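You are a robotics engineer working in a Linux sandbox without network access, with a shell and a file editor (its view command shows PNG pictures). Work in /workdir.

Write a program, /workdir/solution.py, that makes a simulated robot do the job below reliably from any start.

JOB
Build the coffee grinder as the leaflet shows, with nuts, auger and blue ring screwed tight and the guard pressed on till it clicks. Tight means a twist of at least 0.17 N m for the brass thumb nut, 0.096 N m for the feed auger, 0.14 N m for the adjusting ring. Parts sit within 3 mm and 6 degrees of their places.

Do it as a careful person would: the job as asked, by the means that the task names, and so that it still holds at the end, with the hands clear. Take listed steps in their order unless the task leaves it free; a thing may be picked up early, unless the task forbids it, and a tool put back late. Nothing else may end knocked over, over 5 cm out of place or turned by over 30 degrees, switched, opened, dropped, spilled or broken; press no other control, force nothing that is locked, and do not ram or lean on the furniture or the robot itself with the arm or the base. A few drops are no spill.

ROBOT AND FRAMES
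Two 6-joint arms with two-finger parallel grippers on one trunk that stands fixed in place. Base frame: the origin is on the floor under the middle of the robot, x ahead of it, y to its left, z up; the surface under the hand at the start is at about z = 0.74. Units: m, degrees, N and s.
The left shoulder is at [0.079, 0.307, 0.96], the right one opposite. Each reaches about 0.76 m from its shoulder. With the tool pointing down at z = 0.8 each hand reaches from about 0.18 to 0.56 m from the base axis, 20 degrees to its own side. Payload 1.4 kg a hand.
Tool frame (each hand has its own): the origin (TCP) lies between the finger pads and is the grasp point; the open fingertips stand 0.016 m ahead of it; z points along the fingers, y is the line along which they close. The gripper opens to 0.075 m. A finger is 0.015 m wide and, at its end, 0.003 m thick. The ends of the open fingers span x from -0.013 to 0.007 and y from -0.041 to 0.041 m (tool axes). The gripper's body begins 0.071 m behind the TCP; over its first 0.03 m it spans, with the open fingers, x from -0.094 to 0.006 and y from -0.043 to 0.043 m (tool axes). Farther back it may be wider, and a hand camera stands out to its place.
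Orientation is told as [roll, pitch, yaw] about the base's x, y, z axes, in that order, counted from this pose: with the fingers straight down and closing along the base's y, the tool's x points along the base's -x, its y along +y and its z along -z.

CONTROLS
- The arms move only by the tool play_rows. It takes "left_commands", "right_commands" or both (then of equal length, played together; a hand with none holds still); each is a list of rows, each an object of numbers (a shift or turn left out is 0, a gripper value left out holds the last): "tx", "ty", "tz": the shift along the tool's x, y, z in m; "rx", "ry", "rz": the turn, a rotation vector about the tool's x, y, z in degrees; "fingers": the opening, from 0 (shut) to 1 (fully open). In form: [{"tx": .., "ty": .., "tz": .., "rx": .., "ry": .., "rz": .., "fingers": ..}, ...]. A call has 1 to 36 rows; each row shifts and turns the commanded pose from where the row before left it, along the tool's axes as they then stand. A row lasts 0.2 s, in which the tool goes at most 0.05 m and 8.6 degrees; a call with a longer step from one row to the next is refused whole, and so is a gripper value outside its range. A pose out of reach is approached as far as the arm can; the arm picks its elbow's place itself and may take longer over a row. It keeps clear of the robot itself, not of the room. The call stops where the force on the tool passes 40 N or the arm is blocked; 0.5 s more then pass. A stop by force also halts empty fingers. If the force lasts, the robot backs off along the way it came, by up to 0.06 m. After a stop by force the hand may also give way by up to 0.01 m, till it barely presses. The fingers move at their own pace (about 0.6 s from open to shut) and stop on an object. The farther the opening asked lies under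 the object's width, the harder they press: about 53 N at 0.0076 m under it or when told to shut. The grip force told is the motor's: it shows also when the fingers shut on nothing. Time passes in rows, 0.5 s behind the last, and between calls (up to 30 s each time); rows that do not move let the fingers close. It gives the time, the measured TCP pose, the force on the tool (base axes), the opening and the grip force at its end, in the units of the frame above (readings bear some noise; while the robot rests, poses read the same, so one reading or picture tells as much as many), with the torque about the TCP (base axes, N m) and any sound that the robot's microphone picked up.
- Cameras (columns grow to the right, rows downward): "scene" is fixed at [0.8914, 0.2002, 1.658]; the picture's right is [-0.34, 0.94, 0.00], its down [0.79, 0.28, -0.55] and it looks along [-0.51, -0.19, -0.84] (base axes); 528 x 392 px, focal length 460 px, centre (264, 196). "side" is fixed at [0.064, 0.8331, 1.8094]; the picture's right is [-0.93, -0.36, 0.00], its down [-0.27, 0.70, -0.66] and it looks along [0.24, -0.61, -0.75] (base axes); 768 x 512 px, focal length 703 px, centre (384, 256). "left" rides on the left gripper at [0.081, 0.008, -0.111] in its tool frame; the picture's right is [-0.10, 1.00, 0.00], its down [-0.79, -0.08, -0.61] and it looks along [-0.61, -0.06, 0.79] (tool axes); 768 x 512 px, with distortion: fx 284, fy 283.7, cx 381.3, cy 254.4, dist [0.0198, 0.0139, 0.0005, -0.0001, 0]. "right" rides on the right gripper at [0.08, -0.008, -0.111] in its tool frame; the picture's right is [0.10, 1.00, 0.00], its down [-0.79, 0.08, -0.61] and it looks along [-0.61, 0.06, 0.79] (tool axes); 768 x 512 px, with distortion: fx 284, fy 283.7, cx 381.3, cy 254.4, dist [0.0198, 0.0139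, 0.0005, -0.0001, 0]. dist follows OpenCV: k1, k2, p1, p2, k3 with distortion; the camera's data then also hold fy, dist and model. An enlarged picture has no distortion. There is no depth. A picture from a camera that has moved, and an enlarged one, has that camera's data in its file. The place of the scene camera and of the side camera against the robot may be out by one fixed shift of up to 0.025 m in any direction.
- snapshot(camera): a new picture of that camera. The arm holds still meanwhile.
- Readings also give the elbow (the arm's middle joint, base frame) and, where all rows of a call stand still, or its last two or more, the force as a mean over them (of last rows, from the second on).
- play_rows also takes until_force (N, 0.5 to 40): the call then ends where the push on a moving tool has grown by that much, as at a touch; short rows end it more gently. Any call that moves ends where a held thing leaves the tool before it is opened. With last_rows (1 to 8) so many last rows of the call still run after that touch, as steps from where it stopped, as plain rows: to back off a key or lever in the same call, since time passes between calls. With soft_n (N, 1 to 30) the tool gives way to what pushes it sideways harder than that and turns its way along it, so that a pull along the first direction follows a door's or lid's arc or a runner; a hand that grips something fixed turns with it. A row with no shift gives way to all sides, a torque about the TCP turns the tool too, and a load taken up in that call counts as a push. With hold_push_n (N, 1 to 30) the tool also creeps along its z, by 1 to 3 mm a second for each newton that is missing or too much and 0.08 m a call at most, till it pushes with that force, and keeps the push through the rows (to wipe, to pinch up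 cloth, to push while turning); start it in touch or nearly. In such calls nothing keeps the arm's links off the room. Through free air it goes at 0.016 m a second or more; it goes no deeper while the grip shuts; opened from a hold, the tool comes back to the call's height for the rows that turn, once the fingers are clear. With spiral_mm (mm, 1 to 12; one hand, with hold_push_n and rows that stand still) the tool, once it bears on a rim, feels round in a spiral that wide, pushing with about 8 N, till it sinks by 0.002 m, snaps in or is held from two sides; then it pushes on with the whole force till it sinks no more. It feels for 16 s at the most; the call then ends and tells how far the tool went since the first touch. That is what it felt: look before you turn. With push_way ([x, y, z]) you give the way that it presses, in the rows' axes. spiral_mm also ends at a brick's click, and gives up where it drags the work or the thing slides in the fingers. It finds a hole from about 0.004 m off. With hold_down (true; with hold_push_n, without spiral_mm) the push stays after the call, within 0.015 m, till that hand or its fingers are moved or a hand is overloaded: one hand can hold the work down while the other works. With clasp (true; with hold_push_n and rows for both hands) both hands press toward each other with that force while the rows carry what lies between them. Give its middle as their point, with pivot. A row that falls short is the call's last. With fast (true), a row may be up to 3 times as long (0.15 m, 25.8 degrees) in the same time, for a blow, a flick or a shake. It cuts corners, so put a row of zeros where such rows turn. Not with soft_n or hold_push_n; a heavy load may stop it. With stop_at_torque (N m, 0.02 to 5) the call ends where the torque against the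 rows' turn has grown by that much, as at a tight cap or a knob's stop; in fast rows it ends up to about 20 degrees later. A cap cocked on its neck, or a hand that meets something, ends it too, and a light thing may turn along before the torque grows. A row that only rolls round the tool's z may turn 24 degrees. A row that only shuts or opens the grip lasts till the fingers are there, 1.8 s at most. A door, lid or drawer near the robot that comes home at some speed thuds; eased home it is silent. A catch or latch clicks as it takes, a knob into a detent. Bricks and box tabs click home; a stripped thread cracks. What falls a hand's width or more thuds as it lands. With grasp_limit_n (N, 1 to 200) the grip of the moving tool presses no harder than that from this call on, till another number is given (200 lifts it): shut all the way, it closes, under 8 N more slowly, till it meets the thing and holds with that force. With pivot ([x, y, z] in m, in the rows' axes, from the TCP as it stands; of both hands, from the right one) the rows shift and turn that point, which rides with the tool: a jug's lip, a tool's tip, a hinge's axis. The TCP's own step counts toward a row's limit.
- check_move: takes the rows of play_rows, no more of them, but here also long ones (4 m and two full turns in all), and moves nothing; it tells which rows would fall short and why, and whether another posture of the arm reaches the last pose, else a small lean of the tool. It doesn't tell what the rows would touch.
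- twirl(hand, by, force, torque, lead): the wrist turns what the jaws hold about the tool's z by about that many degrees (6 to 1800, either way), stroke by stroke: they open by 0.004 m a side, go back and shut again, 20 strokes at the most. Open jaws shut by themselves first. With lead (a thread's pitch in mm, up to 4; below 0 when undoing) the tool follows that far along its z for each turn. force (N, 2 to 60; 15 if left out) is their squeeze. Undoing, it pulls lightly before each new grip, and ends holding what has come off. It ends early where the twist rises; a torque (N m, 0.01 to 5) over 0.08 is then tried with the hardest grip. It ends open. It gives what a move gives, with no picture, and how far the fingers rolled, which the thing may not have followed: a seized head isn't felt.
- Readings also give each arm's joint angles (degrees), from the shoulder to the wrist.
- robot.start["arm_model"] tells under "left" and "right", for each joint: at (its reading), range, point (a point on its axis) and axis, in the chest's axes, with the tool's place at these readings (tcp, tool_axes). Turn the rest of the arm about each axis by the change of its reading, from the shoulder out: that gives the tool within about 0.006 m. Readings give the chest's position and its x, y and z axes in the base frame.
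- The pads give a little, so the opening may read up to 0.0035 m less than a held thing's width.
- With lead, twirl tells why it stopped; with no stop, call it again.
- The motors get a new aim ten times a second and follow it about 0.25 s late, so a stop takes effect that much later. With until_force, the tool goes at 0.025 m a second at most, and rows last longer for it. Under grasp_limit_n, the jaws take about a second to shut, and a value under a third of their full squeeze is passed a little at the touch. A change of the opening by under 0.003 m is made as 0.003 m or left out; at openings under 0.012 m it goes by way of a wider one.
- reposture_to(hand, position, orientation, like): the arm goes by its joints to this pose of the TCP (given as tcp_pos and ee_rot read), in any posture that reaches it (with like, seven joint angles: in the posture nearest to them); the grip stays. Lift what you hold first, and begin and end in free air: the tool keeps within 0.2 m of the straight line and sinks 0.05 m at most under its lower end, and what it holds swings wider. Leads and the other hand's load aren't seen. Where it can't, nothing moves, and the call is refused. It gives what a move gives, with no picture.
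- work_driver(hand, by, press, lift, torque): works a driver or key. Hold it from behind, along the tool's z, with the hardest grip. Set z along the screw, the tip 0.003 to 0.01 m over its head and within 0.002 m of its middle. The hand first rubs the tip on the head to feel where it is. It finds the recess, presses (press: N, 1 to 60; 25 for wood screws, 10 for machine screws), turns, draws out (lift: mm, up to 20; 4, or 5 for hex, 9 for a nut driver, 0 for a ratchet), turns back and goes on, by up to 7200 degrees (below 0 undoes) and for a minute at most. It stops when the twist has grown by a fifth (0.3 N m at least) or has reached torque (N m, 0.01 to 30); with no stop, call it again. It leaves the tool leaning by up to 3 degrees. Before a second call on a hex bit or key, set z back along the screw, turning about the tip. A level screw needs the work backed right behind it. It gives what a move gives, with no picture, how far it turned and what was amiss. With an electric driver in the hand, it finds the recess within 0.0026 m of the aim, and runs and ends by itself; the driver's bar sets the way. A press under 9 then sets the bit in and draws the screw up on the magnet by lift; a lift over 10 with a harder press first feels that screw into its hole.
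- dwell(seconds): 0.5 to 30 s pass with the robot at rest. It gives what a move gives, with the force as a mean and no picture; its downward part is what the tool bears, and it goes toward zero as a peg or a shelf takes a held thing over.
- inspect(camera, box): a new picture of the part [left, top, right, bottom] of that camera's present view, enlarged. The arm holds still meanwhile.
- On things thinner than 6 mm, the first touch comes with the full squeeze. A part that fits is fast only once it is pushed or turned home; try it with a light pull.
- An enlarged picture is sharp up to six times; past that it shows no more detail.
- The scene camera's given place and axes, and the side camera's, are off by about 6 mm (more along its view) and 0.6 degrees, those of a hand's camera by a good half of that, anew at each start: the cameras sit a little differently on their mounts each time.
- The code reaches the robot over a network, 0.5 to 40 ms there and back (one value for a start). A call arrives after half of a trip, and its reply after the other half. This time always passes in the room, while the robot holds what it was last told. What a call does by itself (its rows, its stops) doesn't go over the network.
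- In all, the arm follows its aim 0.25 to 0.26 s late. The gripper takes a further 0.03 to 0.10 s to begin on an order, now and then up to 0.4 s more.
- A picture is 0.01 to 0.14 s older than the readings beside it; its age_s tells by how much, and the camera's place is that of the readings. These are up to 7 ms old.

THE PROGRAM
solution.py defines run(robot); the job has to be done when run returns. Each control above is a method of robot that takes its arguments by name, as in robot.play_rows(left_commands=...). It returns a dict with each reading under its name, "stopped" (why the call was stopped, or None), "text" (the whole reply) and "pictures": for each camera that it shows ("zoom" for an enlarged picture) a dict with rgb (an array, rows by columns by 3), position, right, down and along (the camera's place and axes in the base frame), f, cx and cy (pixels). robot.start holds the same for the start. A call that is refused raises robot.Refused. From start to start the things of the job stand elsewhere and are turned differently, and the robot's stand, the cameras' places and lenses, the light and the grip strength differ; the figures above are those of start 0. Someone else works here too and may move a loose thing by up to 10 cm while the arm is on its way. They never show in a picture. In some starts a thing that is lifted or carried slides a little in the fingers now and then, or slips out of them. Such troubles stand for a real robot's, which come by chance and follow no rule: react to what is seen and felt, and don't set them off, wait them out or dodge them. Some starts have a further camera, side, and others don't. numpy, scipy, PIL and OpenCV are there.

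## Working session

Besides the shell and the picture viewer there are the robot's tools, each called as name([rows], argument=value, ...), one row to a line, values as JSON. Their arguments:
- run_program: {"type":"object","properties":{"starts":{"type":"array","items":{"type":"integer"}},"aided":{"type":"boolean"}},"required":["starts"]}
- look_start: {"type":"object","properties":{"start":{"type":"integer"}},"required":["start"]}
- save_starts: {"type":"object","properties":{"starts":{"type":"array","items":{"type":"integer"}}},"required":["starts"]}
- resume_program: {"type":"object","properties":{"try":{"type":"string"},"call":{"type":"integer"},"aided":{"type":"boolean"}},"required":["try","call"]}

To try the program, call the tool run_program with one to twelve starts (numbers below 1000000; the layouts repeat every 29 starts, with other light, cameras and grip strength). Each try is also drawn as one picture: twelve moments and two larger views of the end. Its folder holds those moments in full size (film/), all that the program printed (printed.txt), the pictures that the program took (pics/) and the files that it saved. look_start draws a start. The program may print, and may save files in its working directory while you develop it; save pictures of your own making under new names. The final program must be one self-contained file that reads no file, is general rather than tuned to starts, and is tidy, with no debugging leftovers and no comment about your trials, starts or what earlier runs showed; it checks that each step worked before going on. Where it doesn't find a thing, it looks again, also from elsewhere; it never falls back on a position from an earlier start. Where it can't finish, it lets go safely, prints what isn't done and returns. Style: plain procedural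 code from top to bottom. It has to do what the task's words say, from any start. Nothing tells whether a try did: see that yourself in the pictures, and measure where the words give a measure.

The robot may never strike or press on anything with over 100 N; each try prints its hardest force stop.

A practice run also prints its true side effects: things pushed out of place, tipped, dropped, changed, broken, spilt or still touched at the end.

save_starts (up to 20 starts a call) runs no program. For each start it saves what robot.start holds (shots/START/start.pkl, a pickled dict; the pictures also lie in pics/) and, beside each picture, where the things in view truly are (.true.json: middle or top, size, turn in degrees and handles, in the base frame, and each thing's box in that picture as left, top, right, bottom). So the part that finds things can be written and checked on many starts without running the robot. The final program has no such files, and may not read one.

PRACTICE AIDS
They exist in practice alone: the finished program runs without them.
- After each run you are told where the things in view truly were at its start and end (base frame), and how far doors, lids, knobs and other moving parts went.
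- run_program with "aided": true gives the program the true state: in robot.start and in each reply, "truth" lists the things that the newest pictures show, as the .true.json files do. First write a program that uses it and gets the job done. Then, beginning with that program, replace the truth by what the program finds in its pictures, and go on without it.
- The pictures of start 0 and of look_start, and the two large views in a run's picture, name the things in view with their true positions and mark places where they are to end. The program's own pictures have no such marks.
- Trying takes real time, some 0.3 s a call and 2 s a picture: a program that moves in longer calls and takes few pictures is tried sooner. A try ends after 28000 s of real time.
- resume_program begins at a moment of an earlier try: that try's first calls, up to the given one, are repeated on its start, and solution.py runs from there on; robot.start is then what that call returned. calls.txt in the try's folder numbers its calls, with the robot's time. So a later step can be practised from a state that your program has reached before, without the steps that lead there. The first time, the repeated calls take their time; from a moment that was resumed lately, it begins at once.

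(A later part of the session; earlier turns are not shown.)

View /workdir/pics/v.png

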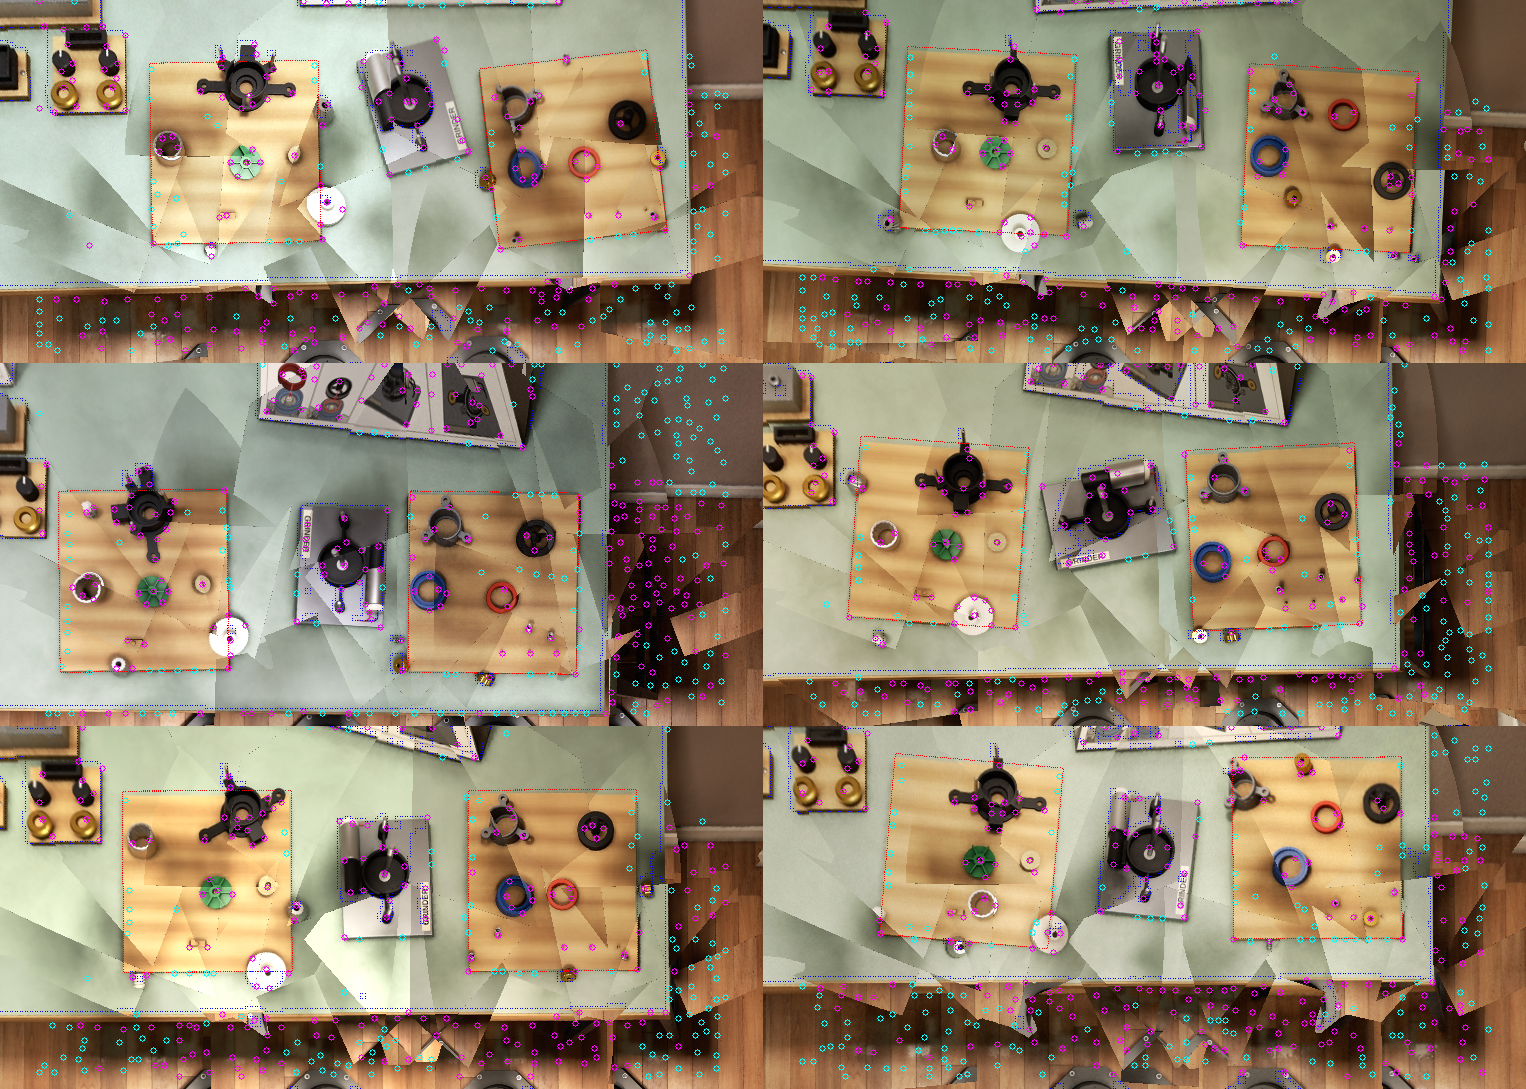

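```bash
cd /workdir; ls; wc -l src/* dev/*.py
```

```text
dev
pics
runs
shots
solution.py
src
start0
tool_layouts.py
    40 src/00_head.py
    88 src/10_geom.py
   105 src/20_arm.py
   102 src/25_move.py
    53 src/30_cam.py
   108 src/32_solid.py
    97 src/34_fit.py
    77 src/36_parts.py
    97 src/40_calib.py
   168 src/42_find.py
    31 dev/ba.py
     6 dev/build.py
    50 dev/devkit.py
    42 dev/fitk.py
     7 dev/fitk2.py
    46 dev/fitk3.py
    49 dev/kin0.py
    28 dev/lib0.py
    78 dev/lib1.py
    26 dev/logs.py
   103 dev/meas.py
    16 dev/plot.py
    50 dev/sfm.py
   935 dev/sol.py
    25 dev/surveys.py
    21 dev/t_abs.py
    41 dev/t_abs2.py
    13 dev/t_b.py
    14 dev/t_b2.py
    32 dev/t_c.py
    17 dev/t_cal.py
    12 dev/t_d1.py
    15 dev/t_f.py
    20 dev/t_f2.py
    24 dev/t_f3.py
    13 dev/t_f4.py
    60 dev/t_flex.py
    94 dev/t_gba.py
    10 dev/t_lay.py
    40 dev/t_lm.py
    35 dev/t_m.py
    19 dev/t_o.py
    19 dev/t_p.py
    17 dev/t_q.py
    17 dev/t_sv.py
     6 dev/t_v.py
     6 dev/t_v2.py
    21 dev/tri.py
    34 dev/vis0.py
    55 dev/x1.py
    36 dev/x2.py
    19 dev/x3.py
  3137 total
```

```bash
cd /workdir; cat src/00_head.py src/10_geom.py src/20_arm.py src/25_move.py
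```

```text
"""Builds the coffee grinder of the leaflet with two soft arms and their hand cameras."""
from types import SimpleNamespace as Record

import cv2
import numpy as np
from scipy.spatial.transform import Rotation

cv2.setNumThreads(1)

MM = 0.001
DEG = np.pi / 180
UP = np.array([0.0, 0.0, 1.0])
TABLE = 0.74
BOARD = 0.748

JOINTS = [0, 1, 3, 4, 5, 6]
SQUARE = np.array([0, 0, 90, 90, 90, 0]) * DEG
TOOL_DOWN = np.diag([-1.0, 1.0, -1.0])
OPEN = 75 * MM
TIP = 15.5 * MM

# Per joint: the gears' play, the sag per metre of lever, how far a move ends behind its aim, the least move that
# breaks the friction, how much a move scatters, and the stiffness (N m per radian).
PLAY = np.array([0.14, 0.04, 0.02, 0.02, 0.07, 0.08]) * DEG
FLEX = np.array([0, 2.3, 0, 8.5, 11.5, 15]) * DEG
LAG = np.array([0.28, 0.85, 0.55, 0.45, 0.4, 0.45]) * DEG
LEAST = np.array([0.15, 0.45, 0.45, 0.35, 0.3, 0.3]) * DEG
SCATTER = np.array([0.08, 0.2, 0.25, 0.22, 0.12, 0.15]) * DEG
STIFFNESS = np.array([90, 90, 90, 25, 12, 12])

# How far a fit may take a thing: shifts along x, y, z and turns about them.
LYING_FLAT = (8 * MM, 8 * MM, 4 * MM, 0.7 * DEG, 0.7 * DEG, 10 * DEG)
LYING_ANYHOW = (6 * MM, 6 * MM, 4 * MM, 15 * DEG, 15 * DEG, 15 * DEG)

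job = Record()


class Failed(Exception):
    """A step did not work out."""


# ---------------------------------------------------------------- geometry

def norm(v):
    return float(np.sqrt(np.dot(v, v)))


def unit(v):
    v = np.asarray(v, float)
    return v / np.maximum(np.sqrt((v * v).sum(-1, keepdims=True)), 1e-12)


def dot(a, b):
    return (a * b).sum(-1)


def cross(a, b):
    a, b = np.asarray(a), np.asarray(b)
    return a[..., [1, 2, 0]] * b[..., [2, 0, 1]] - a[..., [2, 0, 1]] * b[..., [1, 2, 0]]


def turn(vector):
    return cv2.Rodrigues(np.asarray(vector, float))[0]


def turn_vector(matrix):
    return Rotation.from_matrix(matrix).as_rotvec()


def wrap(angle, period=2 * np.pi):
    return (angle + period / 2) % period - period / 2


def angle_between(a, b):
    return float(np.arctan2(norm(cross(a, b)), np.dot(a, b)))


def heading(v):
    return float(np.arctan2(v[1], v[0]))


def level(angle):
    return np.array([np.cos(angle), np.sin(angle), 0.0])


def slant(pose):
    return angle_between(pose[:3, 2], UP)


def frame(rotation=None, origin=(0, 0, 0)):
    pose = np.eye(4)
    pose[:3, 3] = origin
    if rotation is not None:
        pose[:3, :3] = rotation
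    return pose


def inverse(pose):
    return frame(pose[:3, :3].T, -pose[:3, :3].T @ pose[:3, 3])


def carried(pose, points):
    return np.asarray(points) @ pose[:3, :3].T + pose[:3, 3]


def shifted(pose, shift):
    return frame(pose[:3, :3], pose[:3, 3] + shift)


def turned(pose, vector, centre):
    rotation = turn(vector)
    return frame(rotation @ pose[:3, :3], centre + rotation @ (pose[:3, 3] - centre))


def swing(a, b):
    """The shortest turn that takes direction a to direction b."""
    return unit(cross(a, b)) * angle_between(a, b)


def between(a, b, share):
    rotation = a[:3, :3] @ turn(share * turn_vector(a[:3, :3].T @ b[:3, :3]))
    return frame(rotation, a[:3, 3] + share * (b[:3, 3] - a[:3, 3]))


def tool_pose(position, yaw, lean=0.0, roll=0.0):
    """Fingers down, the camera looking along yaw; lean tips the fingers that way."""
    return frame(turn(UP * yaw) @ turn([0, -lean, 0]) @ turn([roll, 0, 0]) @ TOOL_DOWN, position)


# ---------------------------------------------------------------- the arms' kinematics

def make_arm(name, start):
    model = start["arm_model"][name]
    chest = np.array([0.0, 0.0, round(start["chest position"][2], 2)])
    axes = Rotation.from_matrix(np.array(model["tool_axes"]).T).as_matrix()
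    arm = Record(name=name, side=1 if name == "left" else -1, at=np.radians(model["at"])[JOINTS],
                 range=np.radians(model["range"])[JOINTS], points=np.array(model["point"])[JOINTS] + chest,
                 axes=unit(np.array(model["axis"])[JOINTS]), tool=frame(axes, model["tcp"] + chest),
                 stand=np.eye(4), offset=np.zeros(6), play=np.zeros(6), lag=np.array([LAG, LAG]), held=None)
    arm.told_mount = inverse(arm.tool) @ told_camera(start["pictures"][name])
    arm.mount = arm.told_mount.copy()
    arm.joints, arm.aim = arm.at.copy(), arm.at.copy()
    tool, arm.square, _ = chain(arm, SQUARE)
    arm.wrist = carried(inverse(tool), [*arm.square[5, :2], arm.square[4, 2]])
    return arm


def told_camera(picture):
    axes = np.stack([picture["right"], picture["down"], picture["along"]], 1)
    return frame(Rotation.from_matrix(axes).as_matrix(), picture["position"])


def chain(arm, joints):
    """The tool's pose, and each joint's point and axis."""
    rotation, shift = arm.stand[:3, :3], arm.stand[:3, 3]
    points, axes = np.empty((6, 3)), np.empty((6, 3))
    for k in range(6):
        points[k], axes[k] = rotation @ arm.points[k] + shift, rotation @ arm.axes[k]
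        rotation = rotation @ turn(arm.axes[k] * (joints[k] - arm.at[k]))
        shift = points[k] - rotation @ arm.points[k]
    return frame(rotation, shift) @ arm.tool, points, axes


def jacobian(point, points, axes):
    return np.vstack([cross(axes, point - points).T, axes.T])


def pose_error(goal, pose):
    rotation = cv2.Rodrigues(goal[:3, :3] @ pose[:3, :3].T)[0][:, 0]
    return np.concatenate([goal[:3, 3] - pose[:3, 3], rotation])


def postures(arm, goals):
    """The true joint angles for tool poses, and how far they lie within the arm's range (below 0: out of reach)."""
    goals, (foot, shoulder, elbow, cuff, wrist, _) = inverse(arm.stand) @ goals, arm.square
    x, z = goals[..., :3, 0], goals[..., :3, 2]
    centre = goals[..., :3, :3] @ arm.wrist + goals[..., :3, 3] - foot
    out = unit(centre * [1, 1, 0])
    across = cross(UP, out)
    roll = np.arcsin(np.clip(dot(z, across), -1, 1))
    pitch = np.arctan2(-dot(z, out), -z[..., 2])
    back = -out * np.cos(pitch)[..., None] + UP * np.sin(pitch)[..., None]
    spin = np.arctan2(dot(cross(back, x), z), dot(back, x))
    ahead = dot(centre, out) + (cuff - wrist)[2] * np.sin(pitch) - (shoulder - foot)[0]
    above = centre[..., 2] + (cuff - wrist)[2] * np.cos(pitch) - (shoulder - foot)[2]
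    upper, fore = norm(elbow - shoulder), norm(cuff - elbow)
    bend = np.arccos(np.clip((ahead ** 2 + above ** 2 - upper ** 2 - fore ** 2) / (2 * upper * fore), -1, 1))
    second = np.arctan2(ahead, above) - np.arctan2(fore * np.sin(bend), upper + fore * np.cos(bend))
    third = bend + np.arctan2((cuff - elbow)[2], (cuff - elbow)[0])
    joints = np.stack([-arm.side * np.arctan2(out[..., 1], out[..., 0]), second, third,
                       wrap(pitch + np.pi - second - third), np.pi / 2 + arm.side * roll, -arm.side * spin], -1)
    room = np.minimum(joints - np.maximum(arm.offset, 0) - arm.range[:, 0],
                      arm.range[:, 1] - joints + np.minimum(arm.offset, 0)).min(-1)
    return joints, np.minimum(np.minimum(room, bend - 15 * DEG), 60 * DEG - np.abs(roll)) - 3 * DEG


def track_joints(arm, told, angles, turn_noise):
    """Merges the read pose and the read joint angles, and follows the play in the gears."""
    pose, points, axes = chain(arm, angles)
    weight = 1 / np.array([0.1 * MM] * 3 + [turn_noise] * 3 + [0.05 * DEG] * 6)
    slope = np.vstack([jacobian(pose[:3, 3], points, axes), np.eye(6)]) * weight[:, None]
    error = np.concatenate([pose_error(arm.stand @ told, pose), np.zeros(6)]) * weight
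    joints = angles + np.linalg.lstsq(slope, error, rcond=None)[0]
    arm.play = np.clip(arm.play + joints - arm.joints, -PLAY, PLAY)
    arm.joints = joints


def sag(arm, joints):
    """How far the links bend under their weight."""
    pose, points, axes = chain(arm, joints)
    centres = np.array([points[3]] * 3 + [carried(pose, [-0.035, 0, -0.12])] * 3)
    return -FLEX * cross(axes, centres - points)[:, 2]


def true_joints(arm):
    return arm.joints - arm.play + arm.offset + sag(arm, arm.joints)


def motor_joints(arm, joints):
    return joints - arm.offset - sag(arm, joints - arm.offset)


def hand_pose(arm):
    return chain(arm, true_joints(arm))[0]


def bearing(arm, point):
    return heading(point - arm.square[0])


def span(arm, point):
    return norm((point - arm.square[0])[:2])


# ---------------------------------------------------------------- moving

def take_readings(reply):
    for arm in job.arms:
        axes = Rotation.from_euler("xyz", reply[arm.name + "_ee_rot"], degrees=True).as_matrix() @ TOOL_DOWN
        angles = np.radians(reply[arm.name + "_joint angles"])[JOINTS]
        track_joints(arm, frame(axes, reply[arm.name + "_tcp_pos"]), angles, 0.04 * DEG)
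        arm.opening = reply[arm.name + "_opening"]
        arm.force = np.array(reply[arm.name + "_wrist_force"])
        arm.torque = np.array(reply[arm.name + "_torque"])
    job.reply = reply


def send(arm, aims, opening=None, **options):
    """Plays motor aims as rows."""
    rows, pose = [], chain(arm, arm.aim)[0]
    for aim in aims:
        goal = chain(arm, aim)[0]
        step = inverse(pose) @ goal
        count = int(max(norm(step[:3, 3]) / 0.048, norm(turn_vector(step[:3, :3])) / (8.4 * DEG))) + 1
        for later in [between(pose, goal, k / count) for k in range(1, count + 1)]:
            step, pose = inverse(pose) @ later, later
            values = np.concatenate([step[:3, 3], turn_vector(step[:3, :3]) / DEG])
            rows.append(dict(zip(("tx", "ty", "tz", "rx", "ry", "rz"), values.tolist())))
    if opening is not None:
        rows[0]["fingers"] = float(np.clip(opening / OPEN, 0, 1))
    for first in range(0, len(rows), 36):
        reply = job.robot.play_rows(**{arm.name + "_commands": rows[first:first + 36]}, **options)
        take_readings(reply)
        if reply["stopped"] or "out of reach" in reply["text"]:
            arm.aim = arm.joints.copy()
            raise Failed("the %s arm stopped: %s" % (arm.name, reply["stopped"] or "out of reach"))
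    arm.aim = aims[-1].copy()


def set_fingers(arm, opening, force=200):
    send(arm, [arm.aim], opening, grasp_limit_n=force)


def follow(arm, path, opening=None, push=None, learn=False):
    """Moves through true joint angles. Each aim leads by what friction takes, and by what the push (N) needs."""
    now = true_joints(arm)
    path = np.array([now, *path])
    poses = np.array([chain(arm, joints)[0] for joints in path])
    lengths = [max(norm(step[:3]) / 0.03, norm(step[3:]) / (5.5 * DEG), 1e-6)
               for step in map(pose_error, poses[1:], poses[:-1])]
    marks = np.concatenate([[0], np.cumsum(lengths)])
    share = np.linspace(0, 1, int(marks[-1]) + 4)[1:]
    path = np.array([np.interp(share * share * (3 - 2 * share) * marks[-1], marks, column) for column in path.T]).T
    aims, last, way = [], now, np.zeros(6)
    for k, joints in enumerate(path):
        coming = path[min(k + 2, len(path) - 1)] - last
        way = np.where(np.abs(coming) > 0.5 * LEAST, np.sign(coming), way)
        last = np.where(way != 0, joints, last)
        aim = motor_joints(arm, last) + np.where(way != 0, way * (arm.lag[np.int32(way > 0), range(6)] + PLAY), arm.play)
        if push is not None:
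            pose, points, axes = chain(arm, joints)
            aim += jacobian(pose[:3, 3], points, axes)[:3].T @ push / STIFFNESS * share[k]
        aims.append(aim)
    send(arm, aims, opening)
    if learn:
        for k in np.flatnonzero(np.abs(true_joints(arm) - now) > LEAST):
            side = int(way[k] > 0), k
            arm.lag[side] += 0.2 * np.clip(way[k] * (arm.aim - arm.joints)[k] - arm.lag[side], -LAG[k], LAG[k])


def joint_path(arm, poses):
    joints, room = postures(arm, np.array(poses))
    if room.min() < -2.5 * DEG:
        raise Failed("a move is out of the %s arm's reach" % arm.name)
    return joints


def glide(arm, goal, opening=None, push=None, learn=False):
    """A straight move."""
    start = hand_pose(arm)
    follow(arm, joint_path(arm, [between(start, goal, share) for share in (0.25, 0.5, 0.75, 1)]), opening, push, learn)


def settle(arm, goal, point, weight, tries=5):
    """Nudges as few joints as will do until the tool stands at goal. The error that counts is weight times the
    shift of point (tool axes) and the turn; it is to get below 1."""
    choices = (np.arange(1, 64)[:, None] >> np.arange(6)) & 1 > 0
    for attempt in range(tries + 1):
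        now = true_joints(arm)
        pose, points, axes = chain(arm, now)
        error = weight @ pose_error(goal @ frame(None, point), pose @ frame(None, point))
        if norm(error) < 1 or attempt == tries:
            return norm(error)
        slope, options = weight @ jacobian(carried(pose, point), points, axes), []
        for moving in choices:
            step = np.zeros(6)
            step[moving] = np.linalg.lstsq(slope[:, moving], error, rcond=None)[0]
            step = np.sign(step) * np.maximum(np.abs(step), LEAST)
            options.append((norm(error - slope @ step) ** 2 + ((slope * SCATTER * moving) ** 2).sum(), step))
        follow(arm, [now + min(options, key=lambda option: option[0])[1]], learn=True)


def tolerance(level_mm, height_mm, tilt, spin):
    return np.diag(1 / np.array([level_mm * MM, level_mm * MM, height_mm * MM, tilt * DEG, tilt * DEG, spin * DEG]))
```

```bash
cd /workdir; cat src/30_cam.py src/32_solid.py src/34_fit.py src/36_parts.py
```

```text
# ---------------------------------------------------------------- pictures

def make_view(arm, picture):
    track_joints(arm, told_camera(picture) @ inverse(arm.told_mount), arm.joints, 0.015 * DEG)
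    hand = hand_pose(arm)
    return Record(arm=arm, rgb=picture["rgb"], f=picture["f"], fy=picture.get("fy", picture["f"]),
                  cx=picture["cx"], cy=picture["cy"], dist=np.array(picture.get("dist", np.zeros(5)), float),
                  joints=arm.joints - arm.play, hand=hand, pose=hand @ arm.mount, opening=arm.opening)


def camera_rays(view, pixels):
    lens = np.array([[view.f, 0, view.cx], [0, view.fy, view.cy], [0, 0, 1]])
    flat = cv2.undistortPoints(np.array(pixels, float).reshape(-1, 1, 2), lens, view.dist)[:, 0]
    return np.hstack([flat, np.ones((len(flat), 1))])


def pixels_of(view, points):
    local = (np.asarray(points) - view.pose[:3, 3]) @ view.pose[:3, :3]
    depth = np.maximum(local[..., 2], 1e-3)
    x, y = local[..., 0] / depth, local[..., 1] / depth
    if view.dist.any():
        k1, k2, p1, p2 = view.dist[:4]
        r = np.minimum(x * x + y * y, 4.0)
        gain = 1 + r * (k1 + r * k2)
        x, y = x * gain + 2 * p1 * x * y + p2 * (r + 2 * x * x), y * gain + p1 * (r + 2 * y * y) + 2 * p2 * x * y
    return np.stack([view.cx + view.f * x, view.cy + view.fy * y], -1)


def look(arm):
    return make_view(arm, job.robot.snapshot(camera=arm.name)["pictures"][arm.name])


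def look_at(arm, points, border=12):
    """An enlarged picture that holds the given points."""
    pixels = pixels_of(Record(**{**vars(arm.lens), "pose": hand_pose(arm) @ arm.mount}), points)
    low, high = pixels.min(0) - border, pixels.max(0) + border
    half = np.array([1.5, 1.0]) * np.clip(np.max((high - low) / [3.0, 2.0]), 43, 255)
    middle = np.clip((low + high) / 2, half, [768, 512] - half)
    box = np.rint(np.concatenate([middle - half, middle + half])).astype(int).tolist()
    return make_view(arm, job.robot.inspect(camera=arm.name, box=box)["pictures"]["zoom"])


def hand_shadow(view, part):
    """The pixels of a picture, or of a part of it, that the view's own gripper covers."""
    finger = np.array([(6, 0, 16), (6, 2, 16), (-6, 0, 16), (-6, 2, 16), (6.5, 7, -12), (-32, 0, -12), (7, 0, -12),
                       (7, 29, -60), (-85, 3, -55), (-85, 29, -55), (7, 3, -60)]) * MM + [0, view.opening / 2, 0]
    body = np.array([(x, y, z) for x in (-94, 9) for y in (-52, 0, 52) for z in (-52, -85)]) * MM
    mask = np.zeros(part.rgb.shape[:2], np.uint8)
    for points in (finger[:7], finger[4:], finger[:7] * [1, -1, 1], finger[4:] * [1, -1, 1], body):
        cv2.fillConvexPoly(mask, cv2.convexHull(np.int32(pixels_of(part, carried(view.hand, points)))), 1)
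    return mask



# ---------------------------------------------------------------- solids and their edges (sizes in mm)

def tube(radius, bore, low, high, top=None, at=(0, 0, 0), spin=0, lying=False, edges="tbis"):
    """edges names those worth looking for: top, bottom, inner top, under side of the bore, sides."""
    axes = turn(UP * spin * DEG) @ turn([0, 90 * DEG * lying, 0])
    return Record(pose=frame(axes, turn(UP * spin * DEG) @ at * MM), round=True, radius=radius * MM,
                  top=(top or radius) * MM, bore=bore * MM, low=low * MM, high=high * MM, edges=edges)


def block(x, y, z, spin=0, edges="tbs"):
    box = np.array([x, y, z], float) * MM
    half = (box[:, 1] - box[:, 0]) / 2
    return Record(pose=frame(turn(UP * spin * DEG)) @ frame(None, box.mean(1)), round=False, half=half,
                  low=-half[2], high=half[2], edges=edges)


def wire(a, b):
    a, b = np.array(a) * MM, np.array(b) * MM
    return Record(pose=frame(turn(swing(UP, b - a)), a), round=True, radius=1e-6, top=1e-6, bore=0, low=0,
                  high=norm(b - a), edges="s")


def placed(solids, pose):
    return [Record(**{**vars(solid), "pose": pose @ solid.pose}) for solid in solids]


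def clearance(solids, points):
    """About how far the points lie outside the solids."""
    gap = np.full(np.shape(points)[:-1], np.inf)
    for solid in solids:
        x, y, z = np.moveaxis((points - solid.pose[:3, 3]) @ solid.pose[:3, :3], -1, 0)
        if solid.round:
            out = np.hypot(x, y)
            share = np.clip((z - solid.low) / (solid.high - solid.low), 0, 1)
            own = np.maximum(out - solid.radius - share * (solid.top - solid.radius),
                             np.maximum(solid.low - z, z - solid.high))
            if solid.bore:
                own = np.maximum(own, solid.bore - out)
        else:
            own = np.maximum(np.maximum(np.abs(x) - solid.half[0], np.abs(y) - solid.half[1]),
                             np.abs(z) - solid.half[2])
        gap = np.minimum(gap, own)
    return gap


def stretch(a, b, spacing):
    a, b = np.array(a, float), np.array(b, float)
    count = max(1, round(norm(b - a) / spacing))
    return np.stack([a + (np.arange(count)[:, None] + 0.5) / count * (b - a), np.tile(unit(b - a), (count, 1))], 1)


def circle(radius, height, spacing):
    angles = np.linspace(0, 2 * np.pi, max(8, round(2 * np.pi * radius / spacing)), endpoint=False)
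    cos, sin, zero = np.cos(angles), np.sin(angles), 0 * angles
    return np.array([[radius * cos, radius * sin, zero + height], [-sin, cos, zero]]).transpose(2, 0, 1)


def solid_edges(solid, eye, spacing):
    found = []
    if solid.round:
        for key, radius, height in (("t", solid.top, solid.high), ("b", solid.radius, solid.low),
                                    ("i", solid.bore, solid.high), ("u", solid.bore, solid.low)):
            if key in solid.edges and radius:
                found.append(circle(radius, height, spacing))
        seen = solid.radius + (solid.top - solid.radius) * (eye[2] - solid.low) / (solid.high - solid.low)
        if "s" in solid.edges and abs(seen) < np.hypot(eye[0], eye[1]):
            for side in (-1, 1):
                way = level(heading(eye) + side * np.arccos(seen / np.hypot(eye[0], eye[1])))
                found.append(stretch(way * solid.radius + UP * solid.low, way * solid.top + UP * solid.high, spacing))
    else:
        corners = np.array([[1, 1, 1], [-1, 1, 1], [-1, -1, 1], [1, -1, 1]]) * solid.half
        for a, b in zip(corners, np.roll(corners, 1, 0)):
            under = [1, 1, -1]
            for key, ends in (("t", (a, b)), ("b", (a * under, b * under)), ("s", (a, a * under))):
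                if key in solid.edges:
                    found.append(stretch(*ends, spacing))
    return np.concatenate(found + [np.zeros((0, 2, 3))])


def skin(solid):
    """Points all over a solid's walls."""
    rings = []
    for share in np.linspace(0, 1, 2 + int((solid.high - solid.low) / (9 * MM))):
        z = solid.low + share * (solid.high - solid.low)
        if solid.round:
            rings += [circle(radius, z, 3.5 * MM) for radius in
                      (solid.radius + share * (solid.top - solid.radius), solid.bore) if radius]
        else:
            corners = np.array([[1, 1, 0], [-1, 1, 0], [-1, -1, 0], [1, -1, 0]]) * solid.half + UP * z
            rings += [stretch(a, b, 3.5 * MM) for a, b in zip(corners, np.roll(corners, 1, 0))]
    return np.concatenate(rings)[:, 0]


def outline(solids, eye, spacing, cover=()):
    """Points and directions of the edges that can be seen from eye."""
    found = []
    for solid in solids:
        edges = solid_edges(solid, (eye - solid.pose[:3, 3]) @ solid.pose[:3, :3], spacing) @ solid.pose[:3, :3].T
        edges[:, 0] += solid.pose[:3, 3]
        found.append(edges)
    edges = np.concatenate(found)
    reach = 0.1 if cover else min(0.1, norm(np.ptp(edges[:, 0], axis=0)))
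    steps = np.cumsum(np.linspace(0.6, 4.5, 40)) * MM
    rays = edges[:, :1] + unit(eye - edges[:, :1]) * steps[steps < reach, None]
    edges = edges[clearance([*solids, *cover], rays).min(1) > -0.2 * MM]
    return edges[:, 0], edges[:, 1]


# ---------------------------------------------------------------- fitting solids to pictures

def patch(view, centre, radius, grain):
    """The part of a picture round centre, at grain metres a pixel, with the slopes of its colours."""
    local = (centre - view.pose[:3, 3]) @ view.pose[:3, :3]
    if local[2] < 0.45 * norm(local):
        return None
    scale, middle = norm(local) / view.f / grain, pixels_of(view, centre)
    half = view.f * radius * norm(local) / local[2] ** 2 + 10 / scale
    low, high = np.int32(np.maximum(middle - half, 0)), np.int32(np.minimum(middle + half, view.rgb.shape[1::-1]))
    if np.any((high - low) * scale < 16):
        return None
    rgb = cv2.resize(view.rgb[low[1]:high[1], low[0]:high[0]], None, fx=scale, fy=scale,
                     interpolation=cv2.INTER_AREA if scale < 1 else cv2.INTER_CUBIC)
    tone = cv2.GaussianBlur(np.log(np.maximum(rgb, 0) + np.float32(25)), (0, 0), 0.8)
    part = Record(pose=view.pose, dist=view.dist, f=view.f * scale, fy=view.fy * scale, rgb=rgb, tone=tone,
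                  cx=(view.cx - low[0] + 0.5) * scale - 0.5, cy=(view.cy - low[1] + 0.5) * scale - 0.5,
                  gx=cv2.Sobel(tone, -1, 1, 0, scale=0.125), gy=cv2.Sobel(tone, -1, 0, 1, scale=0.125))
    free = 1 - hand_shadow(view, part) if view.opening is not None else np.ones(rgb.shape[:2], np.uint8)
    part.free = cv2.erode(free, np.ones((5, 5), np.uint8), borderValue=0)
    return part


def sample(image, pixels):
    return cv2.remap(image, pixels.astype(np.float32), None, cv2.INTER_LINEAR)


def edge_strength(gx, gy, nx, ny):
    across, along = ((gx * nx + gy * ny) ** 2).sum(-1), ((gy * nx - gx * ny) ** 2).sum(-1)
    return np.maximum(np.sqrt(across) - 0.6 * np.sqrt(along), 0)


def projected_edges(part, points, ways):
    pixels = pixels_of(part, points)
    normals = unit(pixels_of(part, points + ways * 0.1 * MM) - pixels)[:, ::-1] * [1, -1]
    return pixels, normals


def nearest_edges(part, pixels, normals, window):
    """For each pixel: how far along its normal the likeliest edge lies, and how clear that is."""
    steps = np.arange(-np.ceil(2 * window) - 1, np.ceil(2 * window) + 2)
    line = pixels[:, None] + steps[:, None] * normals[:, None]
    nx, ny = normals.T[:, :, None, None].astype(np.float32)
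    strength = edge_strength(sample(part.gx, line), sample(part.gy, line), nx, ny)
    before, here, after = strength[:, :-2], strength[:, 1:-1], strength[:, 2:]
    offset = steps[1:-1] + 0.5 * (after - before) / np.maximum(2 * here - before - after, 1e-6)
    clear = (here > before) * (here >= after) * here ** 2 / (here ** 2 + 0.02 ** 2)
    best = np.arange(len(line)), np.argmax(clear * here ** 0.25 * np.exp(-0.5 * (offset / window) ** 2), 1)
    return np.where(clear[best] > 0, offset[best], 0), clear[best]


def fit_level(solids, pose, parts, grain, spread, cover=(), slack=0.35 * MM, windows=(3, 2.2, 1.6, 1.2, 1)):
    """Moves the solids onto the edges in the patches. Each patch may be off by a small shift of its own."""
    start, size = pose, 6 + 2 * len(parts)
    lines = [outline(solids, carried(inverse(pose), part.pose[:3, 3]), 4 * grain, cover) for part in parts]
    shifts = np.array([part.shift for part in parts])
    prior = np.concatenate([spread, np.full(size - 6, slack)]) ** -2.0
    for window in windows:
        state = np.concatenate([-pose_error(start, pose), shifts.ravel()])
        normal, pull, scores = np.diag(prior), -prior * state, []
        for k, (part, (points, ways)) in enumerate(zip(parts, lines)):
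            levers = points @ pose[:3, :3].T
            points = levers + pose[:3, 3] + part.pose[:3, :2] @ shifts[k]
            pixels, normals = projected_edges(part, points, ways @ pose[:3, :3].T)
            seen = sample(part.free, pixels[None])[0] > 0 if len(pixels) else []
            if not np.any(seen):
                continue
            offset, clear = nearest_edges(part, pixels[seen], normals[seen], window)
            local = (points[seen] - part.pose[:3, 3]) @ part.pose[:3, :3]
            slope = np.column_stack([normals[seen], -(normals[seen] * local[:, :2]).sum(1) / local[:, 2]])
            slope *= part.f / local[:, 2:]
            way = slope @ part.pose[:3, :3].T
            rows = np.zeros((len(way), size))
            rows[:, :3], rows[:, 3:6], rows[:, 6 + 2 * k:8 + 2 * k] = way, cross(levers[seen], way), slope[:, :2]
            weight = clear / (1 + (offset / window) ** 2) ** 2 / (2 * window) ** 2
            normal += rows.T * weight @ rows
            pull += rows.T @ (weight * offset)
            scores.append(clear * np.exp(-0.5 * offset ** 2))
        step = np.linalg.solve(normal, pull)
        pose, shifts = shifted(turned(pose, step[3:6], pose[:3, 3]), step[:3]), shifts + step[6:].reshape(-1, 2)
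    scores = np.concatenate(scores + [np.zeros(4)])
    return Record(pose=pose, score=scores.mean(), count=len(scores), shifts=shifts)


def fit(solids, pose, views, radius, grains, spread=(10 * MM,) * 3 + (20 * DEG,) * 3, cover=(), slack=0.35 * MM):
    found, shifts = Record(pose=pose, score=0.0, count=0), {}
    for grain in grains:
        parts = {k: patch(view, found.pose[:3, 3], radius, grain * MM) for k, view in enumerate(views)}
        parts = {k: part for k, part in parts.items() if part}
        for k, part in parts.items():
            part.shift = shifts.get(k, np.zeros(2))
        if parts:
            found = fit_level(solids, found.pose, list(parts.values()), grain * MM, spread, cover, slack)
            shifts = found.shifts = dict(zip(parts, found.shifts))
    return found

# ---------------------------------------------------------------- the grinder (sizes in mm, z up from each part's foot)

POSTS = (90, 210, 330)
STUDS = (0, 180)


def kind(name, solids, seats=(), grips=(), entry=0, folds=0, tilts=(), colour=None):
    """seats: (radius, angle, height) on the base; grips: (x, y, z, width); entry: how far it slides to its seat;
    folds: in how many turns it fits, 0 for any; tilts: how it may lie; colour: see colour_of."""
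    hull = np.concatenate([carried(solid.pose, skin(solid)) for solid in solids])
    height = hull[:, 2].max()
    return Record(name=name, solids=solids, hull=hull, height=height, radius=np.hypot(*hull[:, :2].T).max(),
                  middle=UP * height / 2, entry=entry * MM, folds=folds, grips=np.array(grips) * MM, tilts=tilts,
                  colour=colour, outlines={},
                  seats=[frame(None, (level(angle * DEG) * radius + UP * z) * MM) for radius, angle, z in seats])


TRAY = kind("board", [block((-145, 145), (-135, 135), (0, 8), edges="t")], folds=2)

BASE = kind("base", [
    block((-95, 95), (-70, 70), (0, 12)), tube(36, 33, 12, 28, edges="tis"), tube(33, 0, 12, 16, edges=""),
    tube(9, 0, 16, 17, edges="t"), tube(4, 0, 17, 76.8, edges="s"), tube(4, 0, 76.8, 78, top=2.9, edges="t"),
    tube(15, 0, 13.5, 72, at=(0, 52, 27), lying=True, edges="bs"),
    tube(11, 0, -28.5, 13.5, at=(0, 52, 27), lying=True, edges="bs"),
    *[solid for spin in STUDS for solid in (
        tube(8, 0, 12, 28, at=(68, 0, 0), spin=spin, edges="tbs"), block((35, 61), (-2, 2), (12, 26), spin, "t"),
        tube(3, 0, 28, 42.3, at=(68, 0, 0), spin=spin, edges="s"),
        tube(3, 0, 42.3, 43.3, top=2, at=(68, 0, 0), spin=spin, edges="t"))]], grips=[(0, 0, 55, 8)], folds=1)

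GEAR = kind("drive gear", [tube(30, 0, 0, 10), tube(10, 4.6, 10, 19, edges="tis")],
            [(0, 0, 17)], [(0, 0, 16, 20)], 61, tilts=[13])

CHAMBER = kind("grinding chamber", [
    tube(36, 10, 0, 3.8), tube(29.8, 27.3, 3.8, 25.5, edges="tis"), tube(27.3, 16.5, 3.8, 10.5, edges="i"),
    block((-11, 11), (-54, -28), (9, 21)),
    *[solid for spin in STUDS for solid in (
        block((35, 59), (-8, 8), (0, 3.8), spin, "tb"), tube(11, 3.75, 0, 3.8, at=(68, 0, 0), spin=spin))],
    *[solid for spin in POSTS for solid in (
        block((28, 45), (-7, 7), (21, 25.4), spin), tube(2.5, 0, 25.4, 47.6, at=(38, 0, 0), spin=spin, edges="s"),
        tube(2.5, 0, 47.6, 48.7, top=1.5, at=(38, 0, 0), spin=spin, edges="t"))]],
    [(0, 0, 28)], [(0, 0, 20, 59.6), *[(*level(spin * DEG)[:2] * 38, 37, 5) for spin in POSTS]], 15.3, 1)

NUT = kind("brass thumb nut", [tube(12.2, 3.3, 4, 15), tube(7.3, 3.3, 0, 4, edges="bsu")],
           [(68, spin, 31.8) for spin in STUDS], [(0, 0, 10, 24.4)], 11.5, tilts=[20, 48, 90, 180])

WASHER = kind("felt washer", [tube(15, 4.8, 0, 5)], [(0, 0, 33.5)], [(0, 0, 3, 30)], 44.5)

PADDLE = kind("paddle wheel", [tube(25, 0, 0, 2.6), tube(9, 4.7, 2.6, 8, edges="i")],
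              [(0, 0, 38.5)], [(0, 0, 2, 50)], 39.5)

CONE = kind("cone burr", [tube(17, 0, 0, 2, edges="b"), tube(17, 4.5, 2, 18, top=10, edges="tisu")],
            [(0, 0, 46.5)], [(0, 0, 5, 34)], 31.5, tilts=[20])

AUGER = kind("feed auger", [tube(9.3, 0, 0, 17.5, edges="bs"), tube(7.6, 0, 17.5, 19.5, edges=""),
                            tube(7.6, 0, 19.5, 21.7, top=5.6, edges="tb")], [(0, 0, 64.5)], [(0, 0, 13, 19)], 13.5, tilts=[90])

SPRING = kind("short spring", [tube(5, 3.3, 0, 14)], [(38, spin, 53.4) for spin in POSTS], [(0, 0, 8, 10)], 23.3, tilts=[90])

CARRIER = kind("burr carrier", [
    tube(26, 22, 0, 18), tube(25, 22, 18, 22.4, edges="ti"), tube(22, 18.7, 0, 3, edges="iu"),
    *[solid for spin in POSTS for solid in (
        block((25, 33), (-5, 5), (13.5, 18), spin, "tb"),
        tube(7.5, 3.05, 13.5, 18, at=(38, 0, 0), spin=spin, edges="tbisu"))]],
    [(0, 0, 53.9)], [(0, 0, 17, 52)], 9.3, 3)

BURR = kind("ring burr", [tube(21.4, 18.5, 0, 24)], [(0, 0, 56.9)], [(0, 0, 18, 42.8)], 19.4)

RING = kind("adjusting ring", [tube(29.4, 25, 0, 16), tube(25, 18, 9.3, 11, edges="i")],
            [(0, 0, 71.6)], [(0, 0, 10, 58.8)], 4.7)

GASKET = kind("hopper gasket", [tube(24.5, 17.8, 0, 10)], [(0, 0, 82.6)], [(0, 0, 7, 49)], 5)

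GUARD = kind("finger guard", [tube(29, 19.5, 0, 7.5), tube(8, 0, 4, 19.5, edges="ts"),
                              tube(8, 0, 19.5, 23.5, top=4.5, edges="t")], [(0, 0, 88)], [(0, 0, 16, 16)], 5)

LEAFLET = [GEAR, CHAMBER, NUT, WASHER, PADDLE, CONE, AUGER, SPRING, CARRIER, BURR, RING, GASKET, GUARD]
```

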